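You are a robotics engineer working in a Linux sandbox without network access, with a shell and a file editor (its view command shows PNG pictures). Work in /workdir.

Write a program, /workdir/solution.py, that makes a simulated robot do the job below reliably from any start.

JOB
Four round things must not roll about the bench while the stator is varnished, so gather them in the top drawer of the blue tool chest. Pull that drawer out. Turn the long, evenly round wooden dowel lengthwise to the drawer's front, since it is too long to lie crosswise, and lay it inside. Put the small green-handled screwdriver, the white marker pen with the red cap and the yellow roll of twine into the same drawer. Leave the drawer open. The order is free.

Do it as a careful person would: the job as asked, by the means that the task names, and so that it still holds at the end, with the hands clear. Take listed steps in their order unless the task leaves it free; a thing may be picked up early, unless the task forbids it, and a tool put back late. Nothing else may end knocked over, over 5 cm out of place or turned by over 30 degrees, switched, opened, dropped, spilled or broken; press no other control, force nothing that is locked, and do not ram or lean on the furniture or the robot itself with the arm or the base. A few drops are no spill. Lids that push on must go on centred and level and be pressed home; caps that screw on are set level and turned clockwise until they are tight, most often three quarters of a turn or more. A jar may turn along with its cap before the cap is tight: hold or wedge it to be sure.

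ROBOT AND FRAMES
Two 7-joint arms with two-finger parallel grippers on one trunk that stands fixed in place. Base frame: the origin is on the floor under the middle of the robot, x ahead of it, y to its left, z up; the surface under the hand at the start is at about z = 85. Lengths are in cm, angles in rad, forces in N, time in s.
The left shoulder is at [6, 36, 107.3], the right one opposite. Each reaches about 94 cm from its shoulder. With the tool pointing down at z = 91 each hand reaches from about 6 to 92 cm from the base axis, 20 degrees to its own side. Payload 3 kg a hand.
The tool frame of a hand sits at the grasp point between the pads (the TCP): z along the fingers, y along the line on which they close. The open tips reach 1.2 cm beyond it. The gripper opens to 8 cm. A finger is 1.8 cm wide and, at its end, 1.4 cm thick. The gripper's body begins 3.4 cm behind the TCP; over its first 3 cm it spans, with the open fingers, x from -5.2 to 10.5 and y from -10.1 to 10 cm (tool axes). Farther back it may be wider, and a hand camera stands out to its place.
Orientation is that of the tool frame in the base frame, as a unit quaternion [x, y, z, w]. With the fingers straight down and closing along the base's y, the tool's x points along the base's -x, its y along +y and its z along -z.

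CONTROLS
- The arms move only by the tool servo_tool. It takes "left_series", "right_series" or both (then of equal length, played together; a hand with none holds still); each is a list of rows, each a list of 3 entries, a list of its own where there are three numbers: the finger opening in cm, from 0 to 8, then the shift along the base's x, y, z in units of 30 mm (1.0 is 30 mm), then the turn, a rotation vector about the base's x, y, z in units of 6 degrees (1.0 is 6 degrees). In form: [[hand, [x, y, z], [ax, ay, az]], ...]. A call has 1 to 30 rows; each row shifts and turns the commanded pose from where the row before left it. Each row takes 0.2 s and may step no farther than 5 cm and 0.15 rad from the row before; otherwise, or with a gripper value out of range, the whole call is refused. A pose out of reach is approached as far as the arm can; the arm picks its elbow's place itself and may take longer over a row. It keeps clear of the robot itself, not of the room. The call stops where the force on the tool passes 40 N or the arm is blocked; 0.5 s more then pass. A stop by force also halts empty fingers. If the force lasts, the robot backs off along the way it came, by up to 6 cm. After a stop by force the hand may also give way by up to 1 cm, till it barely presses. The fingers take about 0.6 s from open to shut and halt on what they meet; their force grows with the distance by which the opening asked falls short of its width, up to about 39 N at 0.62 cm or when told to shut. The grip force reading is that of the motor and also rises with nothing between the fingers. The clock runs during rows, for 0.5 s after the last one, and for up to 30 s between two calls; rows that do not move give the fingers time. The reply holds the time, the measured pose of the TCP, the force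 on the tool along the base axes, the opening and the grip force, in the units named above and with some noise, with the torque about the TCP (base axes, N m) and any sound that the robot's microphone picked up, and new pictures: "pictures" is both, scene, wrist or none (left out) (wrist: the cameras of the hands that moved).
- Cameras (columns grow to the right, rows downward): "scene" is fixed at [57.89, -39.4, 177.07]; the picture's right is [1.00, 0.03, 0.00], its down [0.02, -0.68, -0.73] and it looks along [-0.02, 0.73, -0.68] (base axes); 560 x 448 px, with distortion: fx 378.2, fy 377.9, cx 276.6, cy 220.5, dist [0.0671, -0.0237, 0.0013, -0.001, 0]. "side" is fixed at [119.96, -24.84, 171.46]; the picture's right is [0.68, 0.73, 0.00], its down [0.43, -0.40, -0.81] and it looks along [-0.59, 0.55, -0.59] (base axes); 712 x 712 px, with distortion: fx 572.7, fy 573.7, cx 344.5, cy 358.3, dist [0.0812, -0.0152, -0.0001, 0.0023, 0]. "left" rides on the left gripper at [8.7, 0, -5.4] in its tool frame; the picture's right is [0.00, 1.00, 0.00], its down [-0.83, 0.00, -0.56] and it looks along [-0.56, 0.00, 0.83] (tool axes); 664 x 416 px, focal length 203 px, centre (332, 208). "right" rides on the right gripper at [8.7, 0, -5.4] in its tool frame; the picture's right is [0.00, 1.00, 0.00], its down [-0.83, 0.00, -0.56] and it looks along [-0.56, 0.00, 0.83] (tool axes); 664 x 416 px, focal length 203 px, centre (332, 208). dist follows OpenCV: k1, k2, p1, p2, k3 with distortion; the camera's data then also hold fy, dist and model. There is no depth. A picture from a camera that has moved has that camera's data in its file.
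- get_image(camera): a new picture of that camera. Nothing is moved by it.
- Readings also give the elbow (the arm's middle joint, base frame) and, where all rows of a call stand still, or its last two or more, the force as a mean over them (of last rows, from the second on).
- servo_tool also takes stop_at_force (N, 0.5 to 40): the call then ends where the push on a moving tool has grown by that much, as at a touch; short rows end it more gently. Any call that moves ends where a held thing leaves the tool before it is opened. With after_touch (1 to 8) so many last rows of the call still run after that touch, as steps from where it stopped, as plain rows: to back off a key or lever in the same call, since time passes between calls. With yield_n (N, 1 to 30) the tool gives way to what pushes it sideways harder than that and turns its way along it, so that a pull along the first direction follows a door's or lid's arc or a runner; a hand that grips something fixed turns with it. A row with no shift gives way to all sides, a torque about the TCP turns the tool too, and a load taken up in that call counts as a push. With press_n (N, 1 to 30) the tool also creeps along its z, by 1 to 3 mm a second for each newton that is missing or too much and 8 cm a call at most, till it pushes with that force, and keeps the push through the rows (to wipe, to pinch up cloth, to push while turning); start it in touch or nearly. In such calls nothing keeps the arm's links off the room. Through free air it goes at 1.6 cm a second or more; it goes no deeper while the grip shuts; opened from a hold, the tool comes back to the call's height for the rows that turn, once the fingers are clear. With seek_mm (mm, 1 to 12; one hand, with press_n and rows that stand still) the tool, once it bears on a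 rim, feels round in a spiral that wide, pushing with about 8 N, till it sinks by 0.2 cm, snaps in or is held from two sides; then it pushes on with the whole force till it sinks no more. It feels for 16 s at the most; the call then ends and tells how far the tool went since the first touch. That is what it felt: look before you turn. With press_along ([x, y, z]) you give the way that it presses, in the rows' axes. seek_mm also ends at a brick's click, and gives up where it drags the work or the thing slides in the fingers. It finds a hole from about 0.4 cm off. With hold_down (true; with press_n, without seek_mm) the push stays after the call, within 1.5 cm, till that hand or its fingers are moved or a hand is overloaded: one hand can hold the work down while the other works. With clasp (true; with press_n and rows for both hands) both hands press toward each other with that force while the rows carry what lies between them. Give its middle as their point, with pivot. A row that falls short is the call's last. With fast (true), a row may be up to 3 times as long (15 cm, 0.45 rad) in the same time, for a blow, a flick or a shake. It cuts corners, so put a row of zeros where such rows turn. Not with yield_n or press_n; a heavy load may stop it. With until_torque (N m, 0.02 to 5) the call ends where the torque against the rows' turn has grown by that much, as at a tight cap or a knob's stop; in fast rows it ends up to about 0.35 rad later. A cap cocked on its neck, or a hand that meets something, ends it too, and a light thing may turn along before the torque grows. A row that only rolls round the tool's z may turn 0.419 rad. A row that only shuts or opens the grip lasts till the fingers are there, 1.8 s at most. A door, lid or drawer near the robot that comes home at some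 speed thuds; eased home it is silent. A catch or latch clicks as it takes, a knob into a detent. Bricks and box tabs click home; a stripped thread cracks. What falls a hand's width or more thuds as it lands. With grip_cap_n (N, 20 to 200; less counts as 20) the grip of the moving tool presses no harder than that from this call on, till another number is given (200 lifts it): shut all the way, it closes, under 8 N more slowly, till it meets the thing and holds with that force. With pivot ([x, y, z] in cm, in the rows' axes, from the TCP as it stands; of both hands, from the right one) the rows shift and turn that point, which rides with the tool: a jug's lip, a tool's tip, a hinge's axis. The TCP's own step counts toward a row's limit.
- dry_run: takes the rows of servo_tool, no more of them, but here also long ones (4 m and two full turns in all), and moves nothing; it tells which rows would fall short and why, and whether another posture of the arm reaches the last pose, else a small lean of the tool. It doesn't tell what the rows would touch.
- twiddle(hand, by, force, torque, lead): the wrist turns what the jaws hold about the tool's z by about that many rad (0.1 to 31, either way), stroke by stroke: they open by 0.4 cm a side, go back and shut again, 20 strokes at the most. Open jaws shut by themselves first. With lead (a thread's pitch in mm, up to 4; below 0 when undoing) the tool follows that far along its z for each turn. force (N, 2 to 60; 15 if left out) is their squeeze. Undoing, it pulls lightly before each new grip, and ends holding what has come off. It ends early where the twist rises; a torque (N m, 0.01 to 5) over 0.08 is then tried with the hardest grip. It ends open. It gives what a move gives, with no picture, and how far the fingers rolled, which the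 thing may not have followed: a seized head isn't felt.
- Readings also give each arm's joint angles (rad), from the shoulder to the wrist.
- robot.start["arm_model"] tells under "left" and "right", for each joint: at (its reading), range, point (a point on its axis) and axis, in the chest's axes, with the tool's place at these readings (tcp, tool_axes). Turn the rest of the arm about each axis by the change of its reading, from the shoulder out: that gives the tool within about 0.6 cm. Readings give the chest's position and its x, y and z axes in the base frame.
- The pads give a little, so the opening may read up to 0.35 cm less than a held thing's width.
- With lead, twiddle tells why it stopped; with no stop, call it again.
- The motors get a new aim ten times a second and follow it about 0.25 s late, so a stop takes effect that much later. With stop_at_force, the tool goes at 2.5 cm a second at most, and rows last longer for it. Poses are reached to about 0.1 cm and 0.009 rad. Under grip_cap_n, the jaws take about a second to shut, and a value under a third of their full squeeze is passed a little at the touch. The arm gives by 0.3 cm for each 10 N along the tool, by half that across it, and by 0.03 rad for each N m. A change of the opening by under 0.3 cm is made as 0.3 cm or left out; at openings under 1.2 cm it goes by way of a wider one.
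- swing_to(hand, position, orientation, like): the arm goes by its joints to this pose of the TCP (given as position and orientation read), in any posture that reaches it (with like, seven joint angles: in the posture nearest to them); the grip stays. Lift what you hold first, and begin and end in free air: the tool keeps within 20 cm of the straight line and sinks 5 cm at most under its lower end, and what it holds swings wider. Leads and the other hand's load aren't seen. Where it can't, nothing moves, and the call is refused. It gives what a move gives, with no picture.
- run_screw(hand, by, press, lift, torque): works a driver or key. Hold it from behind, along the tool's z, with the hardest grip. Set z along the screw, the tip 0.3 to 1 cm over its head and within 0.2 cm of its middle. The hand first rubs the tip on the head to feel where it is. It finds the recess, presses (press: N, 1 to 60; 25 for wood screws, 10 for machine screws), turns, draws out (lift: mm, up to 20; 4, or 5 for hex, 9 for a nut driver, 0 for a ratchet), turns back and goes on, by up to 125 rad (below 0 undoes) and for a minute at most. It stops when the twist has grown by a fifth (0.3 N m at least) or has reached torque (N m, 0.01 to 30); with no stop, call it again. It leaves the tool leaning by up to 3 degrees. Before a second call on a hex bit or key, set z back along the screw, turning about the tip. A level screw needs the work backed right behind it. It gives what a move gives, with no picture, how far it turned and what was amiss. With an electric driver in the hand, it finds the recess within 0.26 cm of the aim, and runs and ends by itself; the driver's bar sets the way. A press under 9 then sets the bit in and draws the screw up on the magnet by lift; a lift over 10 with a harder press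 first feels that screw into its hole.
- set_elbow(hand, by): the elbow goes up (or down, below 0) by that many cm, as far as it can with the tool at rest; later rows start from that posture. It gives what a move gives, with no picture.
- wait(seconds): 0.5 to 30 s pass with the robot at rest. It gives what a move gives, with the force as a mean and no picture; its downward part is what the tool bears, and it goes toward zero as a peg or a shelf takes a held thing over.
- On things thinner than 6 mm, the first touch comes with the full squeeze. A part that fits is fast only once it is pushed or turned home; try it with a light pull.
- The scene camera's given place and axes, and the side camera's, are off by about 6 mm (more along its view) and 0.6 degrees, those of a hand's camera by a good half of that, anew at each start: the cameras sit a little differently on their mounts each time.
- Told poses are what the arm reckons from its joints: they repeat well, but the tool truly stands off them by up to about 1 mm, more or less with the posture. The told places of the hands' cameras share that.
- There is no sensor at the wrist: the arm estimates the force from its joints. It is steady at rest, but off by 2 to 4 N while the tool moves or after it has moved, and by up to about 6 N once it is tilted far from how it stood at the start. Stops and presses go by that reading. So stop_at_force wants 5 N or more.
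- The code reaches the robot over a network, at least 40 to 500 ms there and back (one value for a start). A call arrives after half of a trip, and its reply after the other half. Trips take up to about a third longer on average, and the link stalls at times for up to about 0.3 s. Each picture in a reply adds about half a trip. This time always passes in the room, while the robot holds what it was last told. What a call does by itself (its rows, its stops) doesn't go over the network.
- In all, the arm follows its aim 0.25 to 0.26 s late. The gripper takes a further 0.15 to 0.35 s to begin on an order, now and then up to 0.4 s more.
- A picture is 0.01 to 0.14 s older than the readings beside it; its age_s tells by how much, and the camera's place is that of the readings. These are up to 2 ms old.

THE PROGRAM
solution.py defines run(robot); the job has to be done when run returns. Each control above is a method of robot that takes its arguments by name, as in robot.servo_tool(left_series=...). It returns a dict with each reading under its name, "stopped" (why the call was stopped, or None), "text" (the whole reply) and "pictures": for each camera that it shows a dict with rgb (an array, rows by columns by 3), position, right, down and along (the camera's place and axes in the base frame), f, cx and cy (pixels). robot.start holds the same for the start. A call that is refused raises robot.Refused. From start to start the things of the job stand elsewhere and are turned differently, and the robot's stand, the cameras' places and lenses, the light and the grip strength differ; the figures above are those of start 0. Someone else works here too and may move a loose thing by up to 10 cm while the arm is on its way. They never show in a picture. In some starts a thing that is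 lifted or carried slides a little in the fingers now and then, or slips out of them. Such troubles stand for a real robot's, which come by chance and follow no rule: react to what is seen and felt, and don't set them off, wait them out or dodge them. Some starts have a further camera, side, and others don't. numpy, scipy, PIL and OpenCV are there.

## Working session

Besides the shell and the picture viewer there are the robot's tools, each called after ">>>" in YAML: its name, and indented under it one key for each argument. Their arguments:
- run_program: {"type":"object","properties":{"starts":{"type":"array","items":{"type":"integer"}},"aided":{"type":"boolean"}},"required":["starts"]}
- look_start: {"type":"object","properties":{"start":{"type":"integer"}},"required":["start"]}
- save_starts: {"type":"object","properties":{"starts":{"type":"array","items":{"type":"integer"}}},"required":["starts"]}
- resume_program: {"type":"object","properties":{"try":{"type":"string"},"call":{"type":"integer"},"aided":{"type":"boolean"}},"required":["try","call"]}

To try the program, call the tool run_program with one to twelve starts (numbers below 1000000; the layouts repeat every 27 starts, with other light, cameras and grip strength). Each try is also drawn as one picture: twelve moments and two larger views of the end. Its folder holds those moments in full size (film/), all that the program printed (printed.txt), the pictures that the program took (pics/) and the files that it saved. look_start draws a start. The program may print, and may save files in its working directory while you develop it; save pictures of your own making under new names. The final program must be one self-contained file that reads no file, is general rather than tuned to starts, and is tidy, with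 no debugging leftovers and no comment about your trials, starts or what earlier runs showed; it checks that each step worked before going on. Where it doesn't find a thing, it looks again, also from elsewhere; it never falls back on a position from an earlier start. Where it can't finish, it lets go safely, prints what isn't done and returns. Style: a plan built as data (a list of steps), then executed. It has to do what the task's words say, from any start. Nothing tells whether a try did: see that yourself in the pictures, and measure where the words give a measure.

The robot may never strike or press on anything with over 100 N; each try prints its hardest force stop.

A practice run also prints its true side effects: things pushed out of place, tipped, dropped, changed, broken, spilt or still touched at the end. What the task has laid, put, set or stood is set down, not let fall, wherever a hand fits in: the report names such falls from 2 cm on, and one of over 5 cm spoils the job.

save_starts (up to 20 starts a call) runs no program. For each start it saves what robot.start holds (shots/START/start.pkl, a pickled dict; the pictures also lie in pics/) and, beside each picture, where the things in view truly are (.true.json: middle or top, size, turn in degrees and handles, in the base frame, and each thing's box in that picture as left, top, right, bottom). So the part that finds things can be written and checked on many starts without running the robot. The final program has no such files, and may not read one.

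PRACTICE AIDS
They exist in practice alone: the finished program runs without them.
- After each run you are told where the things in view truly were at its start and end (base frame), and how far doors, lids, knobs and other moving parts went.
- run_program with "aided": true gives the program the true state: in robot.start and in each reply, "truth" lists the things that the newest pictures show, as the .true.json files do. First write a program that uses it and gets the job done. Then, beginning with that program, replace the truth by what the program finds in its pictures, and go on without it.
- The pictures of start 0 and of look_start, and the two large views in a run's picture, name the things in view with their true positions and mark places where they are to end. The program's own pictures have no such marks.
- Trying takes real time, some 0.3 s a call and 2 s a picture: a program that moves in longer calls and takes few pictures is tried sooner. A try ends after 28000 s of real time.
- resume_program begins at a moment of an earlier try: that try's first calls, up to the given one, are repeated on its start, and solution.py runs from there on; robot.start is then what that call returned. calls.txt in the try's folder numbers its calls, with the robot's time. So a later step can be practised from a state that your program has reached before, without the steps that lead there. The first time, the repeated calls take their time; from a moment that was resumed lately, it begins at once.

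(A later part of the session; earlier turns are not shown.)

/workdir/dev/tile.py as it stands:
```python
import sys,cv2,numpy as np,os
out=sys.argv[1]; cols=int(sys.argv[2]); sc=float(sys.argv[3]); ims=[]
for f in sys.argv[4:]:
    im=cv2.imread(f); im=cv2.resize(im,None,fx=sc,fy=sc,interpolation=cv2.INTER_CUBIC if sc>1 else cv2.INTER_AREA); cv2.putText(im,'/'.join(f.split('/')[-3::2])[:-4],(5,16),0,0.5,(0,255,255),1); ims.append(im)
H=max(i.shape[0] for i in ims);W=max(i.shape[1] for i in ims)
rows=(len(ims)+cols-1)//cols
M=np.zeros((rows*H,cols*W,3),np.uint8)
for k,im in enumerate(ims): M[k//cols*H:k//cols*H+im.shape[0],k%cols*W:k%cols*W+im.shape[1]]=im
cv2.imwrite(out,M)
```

>>> run_program:
  starts: [3996,3997,3998,3999,4000,4001,4002,4003,4004,4005,4006,4007]

```text
start 3996: the program ran to its end; ended at 365 s after 157 calls; force stops 0; side effects: none; picture: runs/014_start3996/film.png
truly, at the start (base frame, cm): top tool chest drawer middle [74.9, 68.2, 108.0], slid to 0.0 (shut 0.0, open 17.5); wooden dowel middle [63.3, 31.5, 86.3], turned 58.0 degrees; small screwdriver middle [55.9, 2.7, 86.1], turned -179.0 degrees; marker pen middle [41.4, 26.7, 85.9], turned -136.0 degrees; lacing twine roll middle [66.9, 26.9, 87.7], turned -116.0 degrees
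truly, at the end (base frame, cm): top tool chest drawer middle [65.8, 53.3, 108.0], slid to 17.5 (shut 0.0, open 17.5); wooden dowel middle [71.2, 50.5, 108.3], turned -32.0 degrees; top tool chest drawer inside top [68.7, 58.1, 107.0], turned -31.0 degrees; small screwdriver middle [55.0, 66.6, 108.0], turned 59.0 degrees; marker pen middle [57.7, 61.8, 107.9], turned -121.0 degrees; lacing twine roll middle [65.3, 61.1, 109.7], turned -31.0 degrees
truly, parts that move: top tool chest drawer slides from 0 (shut) to 175 (open) mm: 0 at the start, 0 to 175 on the way, 175 at the end; second tool chest drawer slides from 0 (shut) to 175 (open) mm: 0 at the start, 0 to 0 on the way, 0 at the end; diagonal pliers handle turns from 0 (shut) to 32 (open) degrees: 0 at the start, 0 to 0 on the way, 0 at the end; third tool chest drawer slides from 0 (shut) to 175 (open) mm: 0 at the start, 0 to 0 on the way, 0 at the end; bottom tool chest drawer slides from 0 (shut) to 175 (open) mm: 0 at the start, 0 to 0 on the way, 0 at the end; black steel box lid turns from 0 (shut) to 110 (open) degrees: -0 at the start, -0 to -0 on the way, -0 at the end

start 3997: the program ran to its end; ended at 398 s after 156 calls; force stops 0; side effects: none; picture: runs/014_start3997/film.png
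truly, at the start (base frame, cm): top tool chest drawer middle [74.8, 68.2, 108.0], slid to 0.0 (shut 0.0, open 17.5); wooden dowel middle [63.2, 31.5, 86.3], turned 58.0 degrees; small screwdriver middle [64.8, 10.3, 86.1], turned 111.0 degrees; marker pen middle [43.5, 28.4, 85.9], turned 69.0 degrees; lacing twine roll middle [66.9, 26.9, 87.7], turned -116.0 degrees
truly, at the end (base frame, cm): top tool chest drawer middle [65.8, 53.3, 108.0], slid to 17.5 (shut 0.0, open 17.5); wooden dowel middle [71.5, 50.7, 108.3], turned 149.0 degrees; top tool chest drawer inside top [68.7, 58.1, 107.0], turned -31.0 degrees; small screwdriver middle [54.0, 67.3, 108.0], turned 60.0 degrees; marker pen middle [56.8, 62.8, 107.9], turned 59.0 degrees; lacing twine roll middle [64.1, 62.0, 109.7], turned -31.0 degrees
truly, parts that move: top tool chest drawer slides from 0 (shut) to 175 (open) mm: 0 at the start, 0 to 175 on the way, 175 at the end; second tool chest drawer slides from 0 (shut) to 175 (open) mm: 0 at the start, 0 to 0 on the way, 0 at the end; varnish brush bristles turns from -40 (shut) to 40 (open) degrees: 0.1 at the start, 0.1 to 0.1 on the way, 0.1 at the end; diagonal pliers handle turns from 0 (shut) to 32 (open) degrees: 0 at the start, 0 to 0 on the way, 0 at the end; third tool chest drawer slides from 0 (shut) to 175 (open) mm: 0 at the start, 0 to 0 on the way, 0 at the end; bottom tool chest drawer slides from 0 (shut) to 175 (open) mm: 0 at the start, 0 to 0 on the way, 0 at the end; black steel box lid turns from 0 (shut) to 110 (open) degrees: -0 at the start, -0 to -0 on the way, -0 at the end

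start 3998: the program ran to its end; ended at 408 s after 168 calls; force stops 0; side effects: none; picture: runs/014_start3998/film.png
truly, at the start (base frame, cm): top tool chest drawer middle [74.9, 68.2, 108.0], slid to 0.0 (shut 0.0, open 17.5); wooden dowel middle [63.3, 31.5, 86.3], turned 58.0 degrees; small screwdriver middle [46.7, 11.6, 86.1], turned 30.0 degrees; marker pen middle [45.0, 30.1, 85.9], turned 180.0 degrees; lacing twine roll middle [66.9, 26.9, 87.7], turned -116.0 degrees
truly, at the end (base frame, cm): top tool chest drawer middle [65.8, 53.3, 108.0], slid to 17.5 (shut 0.0, open 17.5); wooden dowel middle [71.2, 50.6, 108.3], turned -31.0 degrees; top tool chest drawer inside top [68.7, 58.1, 107.0], turned -31.0 degrees; small screwdriver middle [54.4, 66.9, 108.0], turned 59.0 degrees; marker pen middle [56.9, 62.3, 107.9], turned -121.0 degrees; lacing twine roll middle [64.5, 61.5, 109.7], turned -31.0 degrees
truly, parts that move: top tool chest drawer slides from 0 (shut) to 175 (open) mm: 0 at the start, 0 to 175 on the way, 175 at the end; second tool chest drawer slides from 0 (shut) to 175 (open) mm: 0 at the start, 0 to 0 on the way, 0 at the end; diagonal pliers handle turns from 0 (shut) to 32 (open) degrees: 0 at the start, 0 to 0 on the way, 0 at the end; third tool chest drawer slides from 0 (shut) to 175 (open) mm: 0 at the start, 0 to 0 on the way, 0 at the end; bottom tool chest drawer slides from 0 (shut) to 175 (open) mm: 0 at the start, 0 to 0 on the way, 0 at the end; black steel box lid turns from 0 (shut) to 110 (open) degrees: -0 at the start, -0 to -0 on the way, -0 at the end

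start 3999: the program ran to its end; ended at 411 s after 171 calls; force stops 0; side effects: none; picture: runs/014_start3999/film.png
truly, at the start (base frame, cm): top tool chest drawer middle [74.9, 73.2, 108.0], slid to 0.0 (shut 0.0, open 17.5); wooden dowel middle [63.3, 36.5, 86.3], turned 58.0 degrees; small screwdriver middle [40.0, 11.5, 86.1], turned -87.0 degrees; marker pen middle [42.8, 27.6, 85.9], turned 20.0 degrees; lacing twine roll middle [66.9, 31.9, 87.7], turned -116.0 degrees; varnish tin middle [49.9, 0.6, 91.5], turned -90.0 degrees
truly, at the end (base frame, cm): top tool chest drawer middle [65.8, 58.3, 108.0], slid to 17.49 (shut 0.0, open 17.5); wooden dowel middle [70.9, 55.6, 108.3], turned 149.0 degrees; top tool chest drawer inside top [68.8, 63.1, 107.0], turned -31.0 degrees; small screwdriver middle [54.3, 71.6, 108.0], turned 59.0 degrees; marker pen middle [57.5, 67.4, 107.9], turned -122.0 degrees; lacing twine roll middle [64.7, 66.3, 109.7], turned -31.0 degrees
truly, parts that move: top tool chest drawer slides from 0 (shut) to 175 (open) mm: 0 at the start, 0 to 175 on the way, 174.9 at the end; varnish brush bristles turns from -40 (shut) to 40 (open) degrees: 0.1 at the start, 0.1 to 0.1 on the way, 0.1 at the end; diagonal pliers handle turns from 0 (shut) to 32 (open) degrees: 0 at the start, 0 to 0 on the way, 0 at the end; second tool chest drawer slides from 0 (shut) to 175 (open) mm: 0 at the start, 0 to 0 on the way, 0 at the end; third tool chest drawer slides from 0 (shut) to 175 (open) mm: 0 at the start, 0 to 0 on the way, 0 at the end; bottom tool chest drawer slides from 0 (shut) to 175 (open) mm: 0 at the start, 0 to 0 on the way, 0 at the end; black steel box lid turns from 0 (shut) to 110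 (open) degrees: -0 at the start, -0 to -0 on the way, -0 at the end
Trouble: the fingers missed the marker pen

start 4000: the program ran to its end; ended at 478 s after 169 calls; force stops 0; side effects: none; picture: runs/014_start4000/film.png
truly, at the start (base frame, cm): top tool chest drawer middle [74.9, 73.2, 108.0], slid to 0.0 (shut 0.0, open 17.5); wooden dowel middle [63.3, 36.5, 86.3], turned 58.0 degrees; small screwdriver middle [49.2, 14.8, 86.1], turned 49.0 degrees; marker pen middle [42.1, 34.2, 85.9], turned 68.0 degrees; lacing twine roll middle [66.9, 31.9, 87.7], turned -116.0 degrees
truly, at the end (base frame, cm): top tool chest drawer middle [65.8, 58.3, 108.0], slid to 17.5 (shut 0.0, open 17.5); wooden dowel middle [71.2, 55.7, 108.3], turned -31.0 degrees; top tool chest drawer inside top [68.7, 63.1, 107.0], turned -31.0 degrees; small screwdriver middle [54.3, 71.9, 108.0], turned 59.0 degrees; marker pen middle [57.0, 67.6, 107.9], turned -121.0 degrees; lacing twine roll middle [63.9, 67.1, 109.7], turned -30.0 degrees
truly, parts that move: top tool chest drawer slides from 0 (shut) to 175 (open) mm: 0 at the start, 0 to 175 on the way, 175 at the end; varnish brush bristles turns from -40 (shut) to 40 (open) degrees: 0.1 at the start, 0.1 to 0.1 on the way, 0.1 at the end; diagonal pliers handle turns from 0 (shut) to 32 (open) degrees: 0 at the start, 0 to 0 on the way, 0 at the end; second tool chest drawer slides from 0 (shut) to 175 (open) mm: 0 at the start, 0 to 0 on the way, 0 at the end; third tool chest drawer slides from 0 (shut) to 175 (open) mm: 0 at the start, 0 to 0 on the way, 0 at the end; bottom tool chest drawer slides from 0 (shut) to 175 (open) mm: 0 at the start, 0 to 0 on the way, 0 at the end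; black steel box lid turns from 0 (shut) to 110 (open) degrees: -0 at the start, -0 to -0 on the way, -0 at the end

start 4001: the program ran to its end; ended at 425 s after 168 calls; force stops 0; side effects: none; picture: runs/014_start4001/film.png
truly, at the start (base frame, cm): top tool chest drawer middle [69.8, 68.2, 108.0], slid to 0.0 (shut 0.0, open 17.5); wooden dowel middle [58.2, 31.5, 86.3], turned 58.0 degrees; small screwdriver middle [52.2, 7.3, 86.1], turned 0.0 degrees; marker pen middle [40.4, 16.1, 85.9], turned -160.0 degrees; lacing twine roll middle [61.9, 26.9, 87.7], turned -116.0 degrees; varnish tin middle [44.9, -4.3, 91.5], turned -90.0 degrees
truly, at the end (base frame, cm): top tool chest drawer middle [60.8, 53.3, 108.0], slid to 17.5 (shut 0.0, open 17.5); wooden dowel middle [66.2, 50.4, 108.3], turned 149.0 degrees; top tool chest drawer inside top [63.7, 58.1, 107.0], turned -31.0 degrees; small screwdriver middle [49.6, 66.6, 108.0], turned 59.0 degrees; marker pen middle [52.3, 62.3, 107.9], turned -121.0 degrees; lacing twine roll middle [59.7, 61.3, 109.7], turned -30.0 degrees
truly, parts that move: top tool chest drawer slides from 0 (shut) to 175 (open) mm: 0 at the start, 0 to 175 on the way, 175 at the end; second tool chest drawer slides from 0 (shut) to 175 (open) mm: 0 at the start, 0 to 0 on the way, 0 at the end; third tool chest drawer slides from 0 (shut) to 175 (open) mm: 0 at the start, 0 to 0 on the way, 0 at the end; diagonal pliers handle turns from 0 (shut) to 32 (open) degrees: 0 at the start, 0 to 0 on the way, 0 at the end; varnish brush bristles turns from -40 (shut) to 40 (open) degrees: 0.1 at the start, 0.1 to 0.1 on the way, 0.1 at the end; bottom tool chest drawer slides from 0 (shut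) to 175 (open) mm: 0 at the start, 0 to 0 on the way, 0 at the end; black steel box lid turns from 0 (shut) to 110 (open) degrees: -0 at the start, -0 to -0 on the way, -0 at the end

start 4002: the program ran to its end; ended at 406 s after 168 calls; force stops 0; side effects: none; picture: runs/014_start4002/film.png
truly, at the start (base frame, cm): top tool chest drawer middle [74.8, 68.2, 108.0], slid to 0.0 (shut 0.0, open 17.5); wooden dowel middle [63.2, 31.5, 86.3], turned 58.0 degrees; small screwdriver middle [46.7, 19.6, 86.1], turned 82.0 degrees; marker pen middle [61.0, 11.1, 85.9], turned 54.0 degrees; lacing twine roll middle [66.9, 26.9, 87.7], turned -116.0 degrees
truly, at the end (base frame, cm): top tool chest drawer middle [65.8, 53.3, 108.0], slid to 17.49 (shut 0.0, open 17.5); wooden dowel middle [71.2, 50.7, 108.3], turned -31.0 degrees; top tool chest drawer inside top [68.7, 58.1, 107.0], turned -31.0 degrees; small screwdriver middle [54.7, 66.6, 108.0], turned 58.0 degrees; marker pen middle [57.6, 62.1, 107.9], turned -120.0 degrees; lacing twine roll middle [65.1, 61.3, 109.7], turned -32.0 degrees
truly, parts that move: top tool chest drawer slides from 0 (shut) to 175 (open) mm: 0 at the start, 0 to 175 on the way, 174.9 at the end; second tool chest drawer slides from 0 (shut) to 175 (open) mm: 0 at the start, 0 to 0 on the way, 0 at the end; varnish brush bristles turns from -40 (shut) to 40 (open) degrees: 0.1 at the start, 0.1 to 0.1 on the way, 0.1 at the end; diagonal pliers handle turns from 0 (shut) to 32 (open) degrees: 0 at the start, 0 to 0 on the way, 0 at the end; third tool chest drawer slides from 0 (shut) to 175 (open) mm: 0 at the start, 0 to 0 on the way, 0 at the end; bottom tool chest drawer slides from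 0 (shut) to 175 (open) mm: 0 at the start, 0 to 0 on the way, 0 at the end; black steel box lid turns from 0 (shut) to 110 (open) degrees: -0 at the start, -0 to -0 on the way, -0 at the end
Trouble: the fingers met something beside the marker pen

start 4003: the program ran to its end; ended at 504 s after 177 calls; force stops 0; side effects: none; picture: runs/014_start4003/film.png
truly, at the start (base frame, cm): top tool chest drawer middle [69.8, 68.2, 108.0], slid to 0.0 (shut 0.0, open 17.5); wooden dowel middle [58.2, 31.5, 86.3], turned 58.0 degrees; small screwdriver middle [54.1, 9.4, 86.1], turned 92.0 degrees; marker pen middle [38.4, 13.7, 85.9], turned 109.0 degrees; lacing twine roll middle [61.9, 26.9, 87.7], turned -116.0 degrees
truly, at the end (base frame, cm): top tool chest drawer middle [60.8, 53.3, 108.0], slid to 17.5 (shut 0.0, open 17.5); wooden dowel middle [66.1, 50.3, 108.3], turned 149.0 degrees; top tool chest drawer inside top [63.7, 58.1, 107.0], turned -31.0 degrees; small screwdriver middle [49.5, 66.4, 108.0], turned 58.0 degrees; marker pen middle [52.1, 62.1, 107.9], turned -121.0 degrees; lacing twine roll middle [59.5, 61.2, 109.7], turned -31.0 degrees
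truly, parts that move: top tool chest drawer slides from 0 (shut) to 175 (open) mm: 0 at the start, 0 to 175 on the way, 175 at the end; second tool chest drawer slides from 0 (shut) to 175 (open) mm: 0 at the start, 0 to 0 on the way, 0 at the end; third tool chest drawer slides from 0 (shut) to 175 (open) mm: 0 at the start, 0 to 0 on the way, 0 at the end; diagonal pliers handle turns from 0 (shut) to 32 (open) degrees: 0 at the start, 0 to 0 on the way, 0 at the end; varnish brush bristles turns from -40 (shut) to 40 (open) degrees: 0.1 at the start, 0.1 to 0.1 on the way, 0.1 at the end; bottom tool chest drawer slides from 0 (shut) to 175 (open) mm: 0 at the start, 0 to 0 on the way, 0 at the end; black steel box lid turns from 0 (shut) to 110 (open) degrees: -0 at the start, -0 to -0 on the way, -0 at the end

start 4004: the program ran to its end; ended at 427 s after 157 calls; force stops 0; side effects: none; picture: runs/014_start4004/film.png
truly, at the start (base frame, cm): top tool chest drawer middle [69.8, 73.2, 108.0], slid to 0.0 (shut 0.0, open 17.5); wooden dowel middle [58.2, 36.5, 86.3], turned 58.0 degrees; small screwdriver middle [39.3, 10.0, 86.1], turned 16.0 degrees; marker pen middle [36.7, 26.5, 85.9], turned 48.0 degrees; lacing twine roll middle [61.9, 31.9, 87.7], turned -116.0 degrees
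truly, at the end (base frame, cm): top tool chest drawer middle [60.8, 58.3, 108.0], slid to 17.5 (shut 0.0, open 17.5); wooden dowel middle [66.3, 55.4, 108.3], turned -31.0 degrees; top tool chest drawer inside top [63.7, 63.1, 107.0], turned -31.0 degrees; small screwdriver middle [49.8, 71.6, 108.0], turned 58.0 degrees; marker pen middle [52.8, 67.1, 107.9], turned -121.0 degrees; lacing twine roll middle [60.2, 66.2, 109.7], turned -31.0 degrees
truly, parts that move: top tool chest drawer slides from 0 (shut) to 175 (open) mm: 0 at the start, 0 to 175 on the way, 175 at the end; second tool chest drawer slides from 0 (shut) to 175 (open) mm: 0 at the start, 0 to 0 on the way, 0 at the end; diagonal pliers handle turns from 0 (shut) to 32 (open) degrees: 0 at the start, 0 to 0 on the way, 0 at the end; varnish brush bristles turns from -40 (shut) to 40 (open) degrees: 0.1 at the start, 0.1 to 0.1 on the way, 0.1 at the end; third tool chest drawer slides from 0 (shut) to 175 (open) mm: 0 at the start, 0 to 0 on the way, 0 at the end; bottom tool chest drawer slides from 0 (shut) to 175 (open) mm: 0 at the start, 0 to 0 on the way, 0 at the end; black steel box lid turns from 0 (shut) to 110 (open) degrees: -0 at the start, -0 to -0 on the way, -0 at the end

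start 4005: the program ran to its end; ended at 371 s after 157 calls; force stops 0; side effects: none; picture: runs/014_start4005/film.png
truly, at the start (base frame, cm): top tool chest drawer middle [74.8, 68.2, 108.0], slid to 0.0 (shut 0.0, open 17.5); wooden dowel middle [63.2, 31.5, 86.3], turned 58.0 degrees; small screwdriver middle [58.7, 10.7, 86.1], turned -133.0 degrees; marker pen middle [40.5, 24.8, 85.9], turned -146.0 degrees; lacing twine roll middle [66.9, 26.9, 87.7], turned -116.0 degrees
truly, at the end (base frame, cm): top tool chest drawer middle [65.8, 53.3, 108.0], slid to 17.5 (shut 0.0, open 17.5); wooden dowel middle [71.7, 50.3, 108.3], turned -31.0 degrees; top tool chest drawer inside top [68.7, 58.1, 107.0], turned -31.0 degrees; small screwdriver middle [54.3, 66.9, 108.0], turned 58.0 degrees; marker pen middle [57.1, 62.4, 107.9], turned -121.0 degrees; lacing twine roll middle [64.6, 61.6, 109.7], turned -30.0 degrees
truly, parts that move: top tool chest drawer slides from 0 (shut) to 175 (open) mm: 0 at the start, 0 to 175 on the way, 175 at the end; second tool chest drawer slides from 0 (shut) to 175 (open) mm: 0 at the start, 0 to 0 on the way, 0 at the end; varnish brush bristles turns from -40 (shut) to 40 (open) degrees: 0.1 at the start, 0.1 to 0.1 on the way, 0.1 at the end; diagonal pliers handle turns from 0 (shut) to 32 (open) degrees: 0 at the start, 0 to 0 on the way, 0 at the end; third tool chest drawer slides from 0 (shut) to 175 (open) mm: 0 at the start, 0 to 0 on the way, 0 at the end; bottom tool chest drawer slides from 0 (shut) to 175 (open) mm: 0 at the start, 0 to 0 on the way, 0 at the end; black steel box lid turns from 0 (shut) to 110 (open) degrees: -0 at the start, -0 to -0 on the way, -0 at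 the end

start 4006: the program ran to its end; ended at 391 s after 158 calls; force stops 0; side effects: none; picture: runs/014_start4006/film.png
truly, at the start (base frame, cm): top tool chest drawer middle [79.9, 63.2, 108.0], slid to 0.0 (shut 0.0, open 17.5); wooden dowel middle [68.3, 26.5, 86.3], turned 58.0 degrees; small screwdriver middle [61.2, 4.1, 86.1], turned -151.0 degrees; marker pen middle [44.4, 18.0, 85.9], turned 134.0 degrees; lacing twine roll middle [71.9, 21.9, 87.7], turned -116.0 degrees
truly, at the end (base frame, cm): top tool chest drawer middle [70.8, 48.2, 108.0], slid to 17.5 (shut 0.0, open 17.5); wooden dowel middle [75.0, 46.2, 108.3], turned -32.0 degrees; top tool chest drawer inside top [73.7, 53.1, 107.0], turned -31.0 degrees; small screwdriver middle [59.2, 62.1, 108.0], turned 59.0 degrees; marker pen middle [62.1, 57.2, 107.9], turned -121.0 degrees; lacing twine roll middle [69.6, 56.4, 109.7], turned -31.0 degrees
truly, parts that move: top tool chest drawer slides from 0 (shut) to 175 (open) mm: 0 at the start, 0 to 175 on the way, 175 at the end; diagonal pliers handle turns from 0 (shut) to 32 (open) degrees: 0 at the start, 0 to 0 on the way, 0 at the end; second tool chest drawer slides from 0 (shut) to 175 (open) mm: 0 at the start, 0 to 0 on the way, 0 at the end; third tool chest drawer slides from 0 (shut) to 175 (open) mm: 0 at the start, 0 to 0 on the way, 0 at the end; bottom tool chest drawer slides from 0 (shut) to 175 (open) mm: 0 at the start, 0 to 0 on the way, 0 at the end; black steel box lid turns from 0 (shut) to 110 (open) degrees: -0 at the start, -0 to -0 on the way, -0 at the end

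start 4007: the program ran to its end; ended at 371 s after 156 calls; force stops 0; side effects: none; picture: runs/014_start4007/film.png
truly, at the start (base frame, cm): top tool chest drawer middle [74.8, 68.2, 108.0], slid to 0.0 (shut 0.0, open 17.5); wooden dowel middle [63.2, 31.5, 86.3], turned 58.0 degrees; small screwdriver middle [64.4, 10.7, 86.1], turned 58.0 degrees; marker pen middle [43.0, 21.7, 85.9], turned -168.0 degrees; lacing twine roll middle [66.9, 26.9, 87.7], turned -116.0 degrees
truly, at the end (base frame, cm): top tool chest drawer middle [65.8, 53.3, 108.0], slid to 17.5 (shut 0.0, open 17.5); wooden dowel middle [71.3, 50.3, 108.3], turned -31.0 degrees; top tool chest drawer inside top [68.7, 58.1, 107.0], turned -31.0 degrees; small screwdriver middle [54.9, 66.4, 108.0], turned 58.0 degrees; marker pen middle [57.8, 61.8, 107.9], turned -121.0 degrees; lacing twine roll middle [64.6, 61.4, 109.7], turned -31.0 degrees
truly, parts that move: top tool chest drawer slides from 0 (shut) to 175 (open) mm: 0 at the start, 0 to 175 on the way, 175 at the end; second tool chest drawer slides from 0 (shut) to 175 (open) mm: 0 at the start, 0 to 0 on the way, 0 at the end; diagonal pliers handle turns from 0 (shut) to 32 (open) degrees: 0 at the start, 0 to 0 on the way, 0 at the end; third tool chest drawer slides from 0 (shut) to 175 (open) mm: 0 at the start, 0 to 0 on the way, 0 at the end; bottom tool chest drawer slides from 0 (shut) to 175 (open) mm: 0 at the start, 0 to 0 on the way, 0 at the end; black steel box lid turns from 0 (shut) to 110 (open) degrees: -0 at the start, -0 to -0 on the way, -0 at the end
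```

View /workdir/runs/014_start4002/film.png

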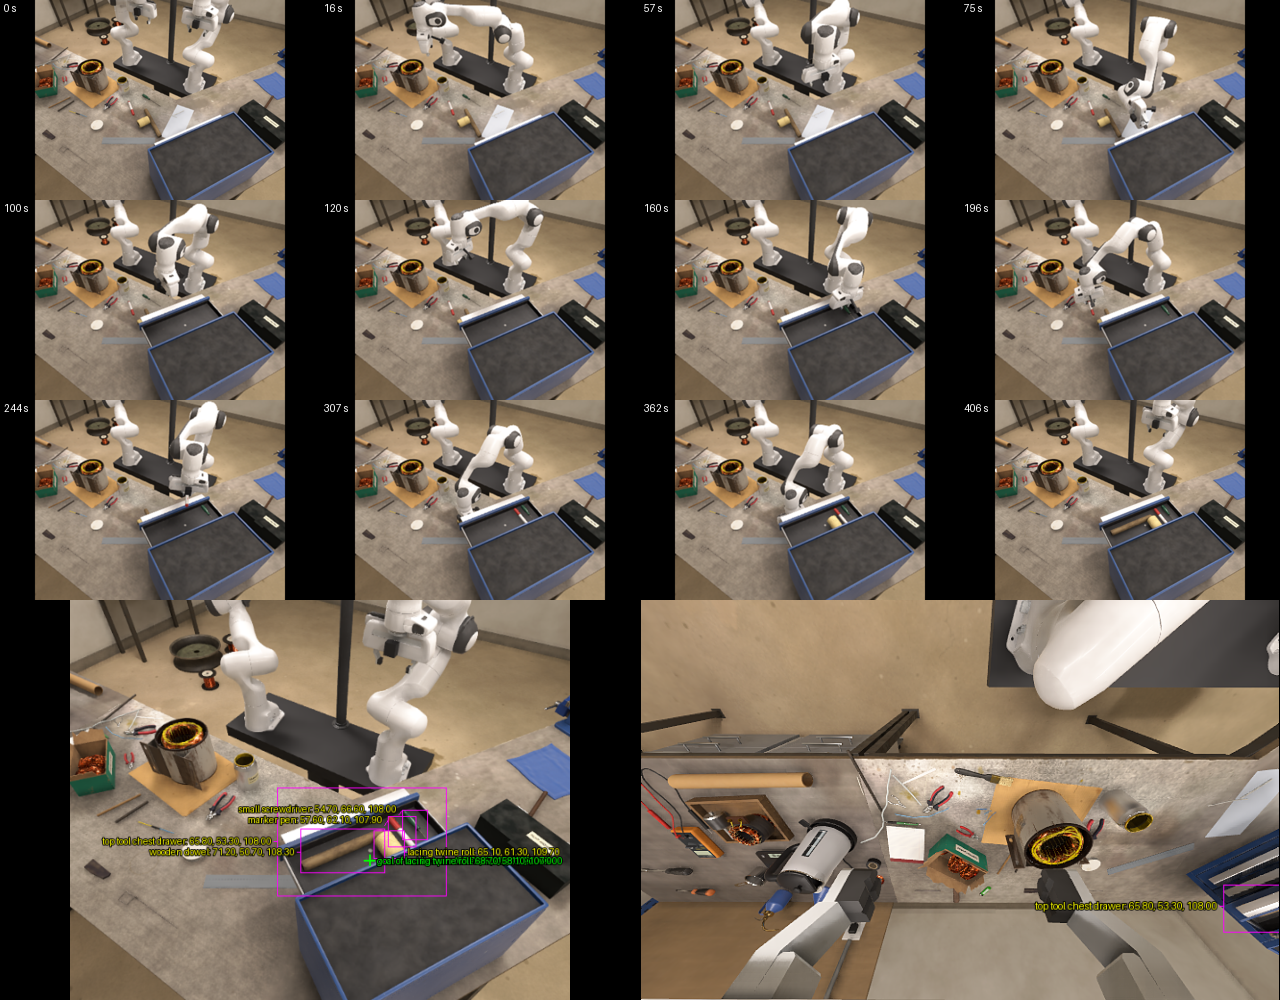

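```bash
cd /workdir/runs; ls 014_start4002 014_start4002/pics | head -70; cat 014_start4002/printed.txt; sed -n 85,115p 014_start4002/calls.txt | cut -c1-200; echo; cat ../dev/pk.sh
```

```text
014_start4002:
calls.txt
film
film.png
pics
printed.txt
solution.py

014_start4002/pics:
000_left.json
000_left.png
000_right.json
000_right.png
000_scene.json
000_scene.png
000_side.json
000_side.png
004_left.json
004_left.png
006_left.json
006_left.png
008_left.json
008_left.png
010_left.json
010_left.png
013_left.json
013_left.png
015_left.json
015_left.png
017_left.json
017_left.png
019_left.json
019_left.png
022_left.json
022_left.png
024_left.json
024_left.png
026_left.json
026_left.png
028_left.json
028_left.png
031_left.json
031_left.png
032_scene.json
032_scene.png
033_side.json
033_side.png
036_left.json
036_left.png
038_left.json
038_left.png
040_left.json
040_left.png
069_left.json
069_left.png
071_left.json
071_left.png
074_left.json
074_left.png
080_left.json
080_left.png
099_left.json
099_left.png
101_left.json
101_left.png
103_left.json
103_left.png
109_left.json
109_left.png
117_left.json
Trouble: the fingers met something beside the marker pen
85 182.8 s servo_tool
86 183.6 s set_elbow
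87 195.6 s servo_tool
88 195.6 s get_image
89 199.6 s servo_tool
90 201.2 s wait
91 202.4 s servo_tool
92 204.7 s servo_tool
93 206.3 s servo_tool
94 209.4 s servo_tool
95 209.5 s get_image
96 213.3 s servo_tool
97 214.1 s set_elbow
98 225.4 s servo_tool
99 225.4 s get_image
100 229.7 s servo_tool
101 231.5 s servo_tool
102 232.8 s servo_tool
103 235.2 s servo_tool
104 237.0 s servo_tool
105 243.6 s servo_tool
106 245.6 s servo_tool
107 246.4 s set_elbow
108 252.8 s servo_tool
109 255.2 s servo_tool
110 256.8 s servo_tool
111 258.2 s servo_tool
112 259.3 s servo_tool
113 260.8 s servo_tool
114 260.9 s get_image
115 263.0 s servo_tool

#!/bin/bash
# pk.sh run cols scale k1 k2 ... : tile the k-th left pictures
run=$1; cols=$2; sc=$3; shift 3; F=($(ls /workdir/runs/$run/pics/*_left.png)); L=""
for k in "$@"; do L="$L ${F[$k]}"; done; python /workdir/dev/tile.py /workdir/view/a.png $cols $sc $L
```

```bash
cd /workdir/runs; ls 014_start4002/pics/*_left.png | xargs -n1 basename | tr '\n' ' '; echo; ls 014_start3999/pics/*_left.png | xargs -n1 basename | tr '\n' ' '; echo; python /workdir/dev/tile.py /workdir/view/a.png 3 0.65 014_start4002/pics/{103,109,117}_left.png 014_start4002/pics/123_left.png 2>&1 | tail -1; grep -n -E 'wait' 014_start3999/calls.txt
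```

```text
000_left.png 004_left.png 006_left.png 008_left.png 010_left.png 013_left.png 015_left.png 017_left.png 019_left.png 022_left.png 024_left.png 026_left.png 028_left.png 031_left.png 036_left.png 038_left.png 040_left.png 069_left.png 071_left.png 074_left.png 080_left.png 099_left.png 101_left.png 103_left.png 109_left.png 117_left.png 122_left.png 139_left.png 141_left.png 143_left.png 148_left.png 165_left.png 167_left.png 169_left.png 175_left.png 192_left.png 194_left.png 196_left.png 198_left.png 
000_left.png 004_left.png 006_left.png 008_left.png 010_left.png 013_left.png 015_left.png 017_left.png 020_left.png 022_left.png 024_left.png 026_left.png 029_left.png 031_left.png 036_left.png 038_left.png 040_left.png 070_left.png 072_left.png 075_left.png 080_left.png 100_left.png 102_left.png 105_left.png 110_left.png 120_left.png 126_left.png 143_left.png 145_left.png 147_left.png 152_left.png 169_left.png 171_left.png 173_left.png 179_left.png 196_left.png 198_left.png 200_left.png 202_left.png 

93:93 210.3 s wait
```

```bash
cd /workdir/runs; python /workdir/dev/tile.py /workdir/view/a.png 3 0.65 014_start4002/pics/{103,109,117}_left.png 014_start3999/pics/{105,110,120}_left.png
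```

```text
(no output)
```

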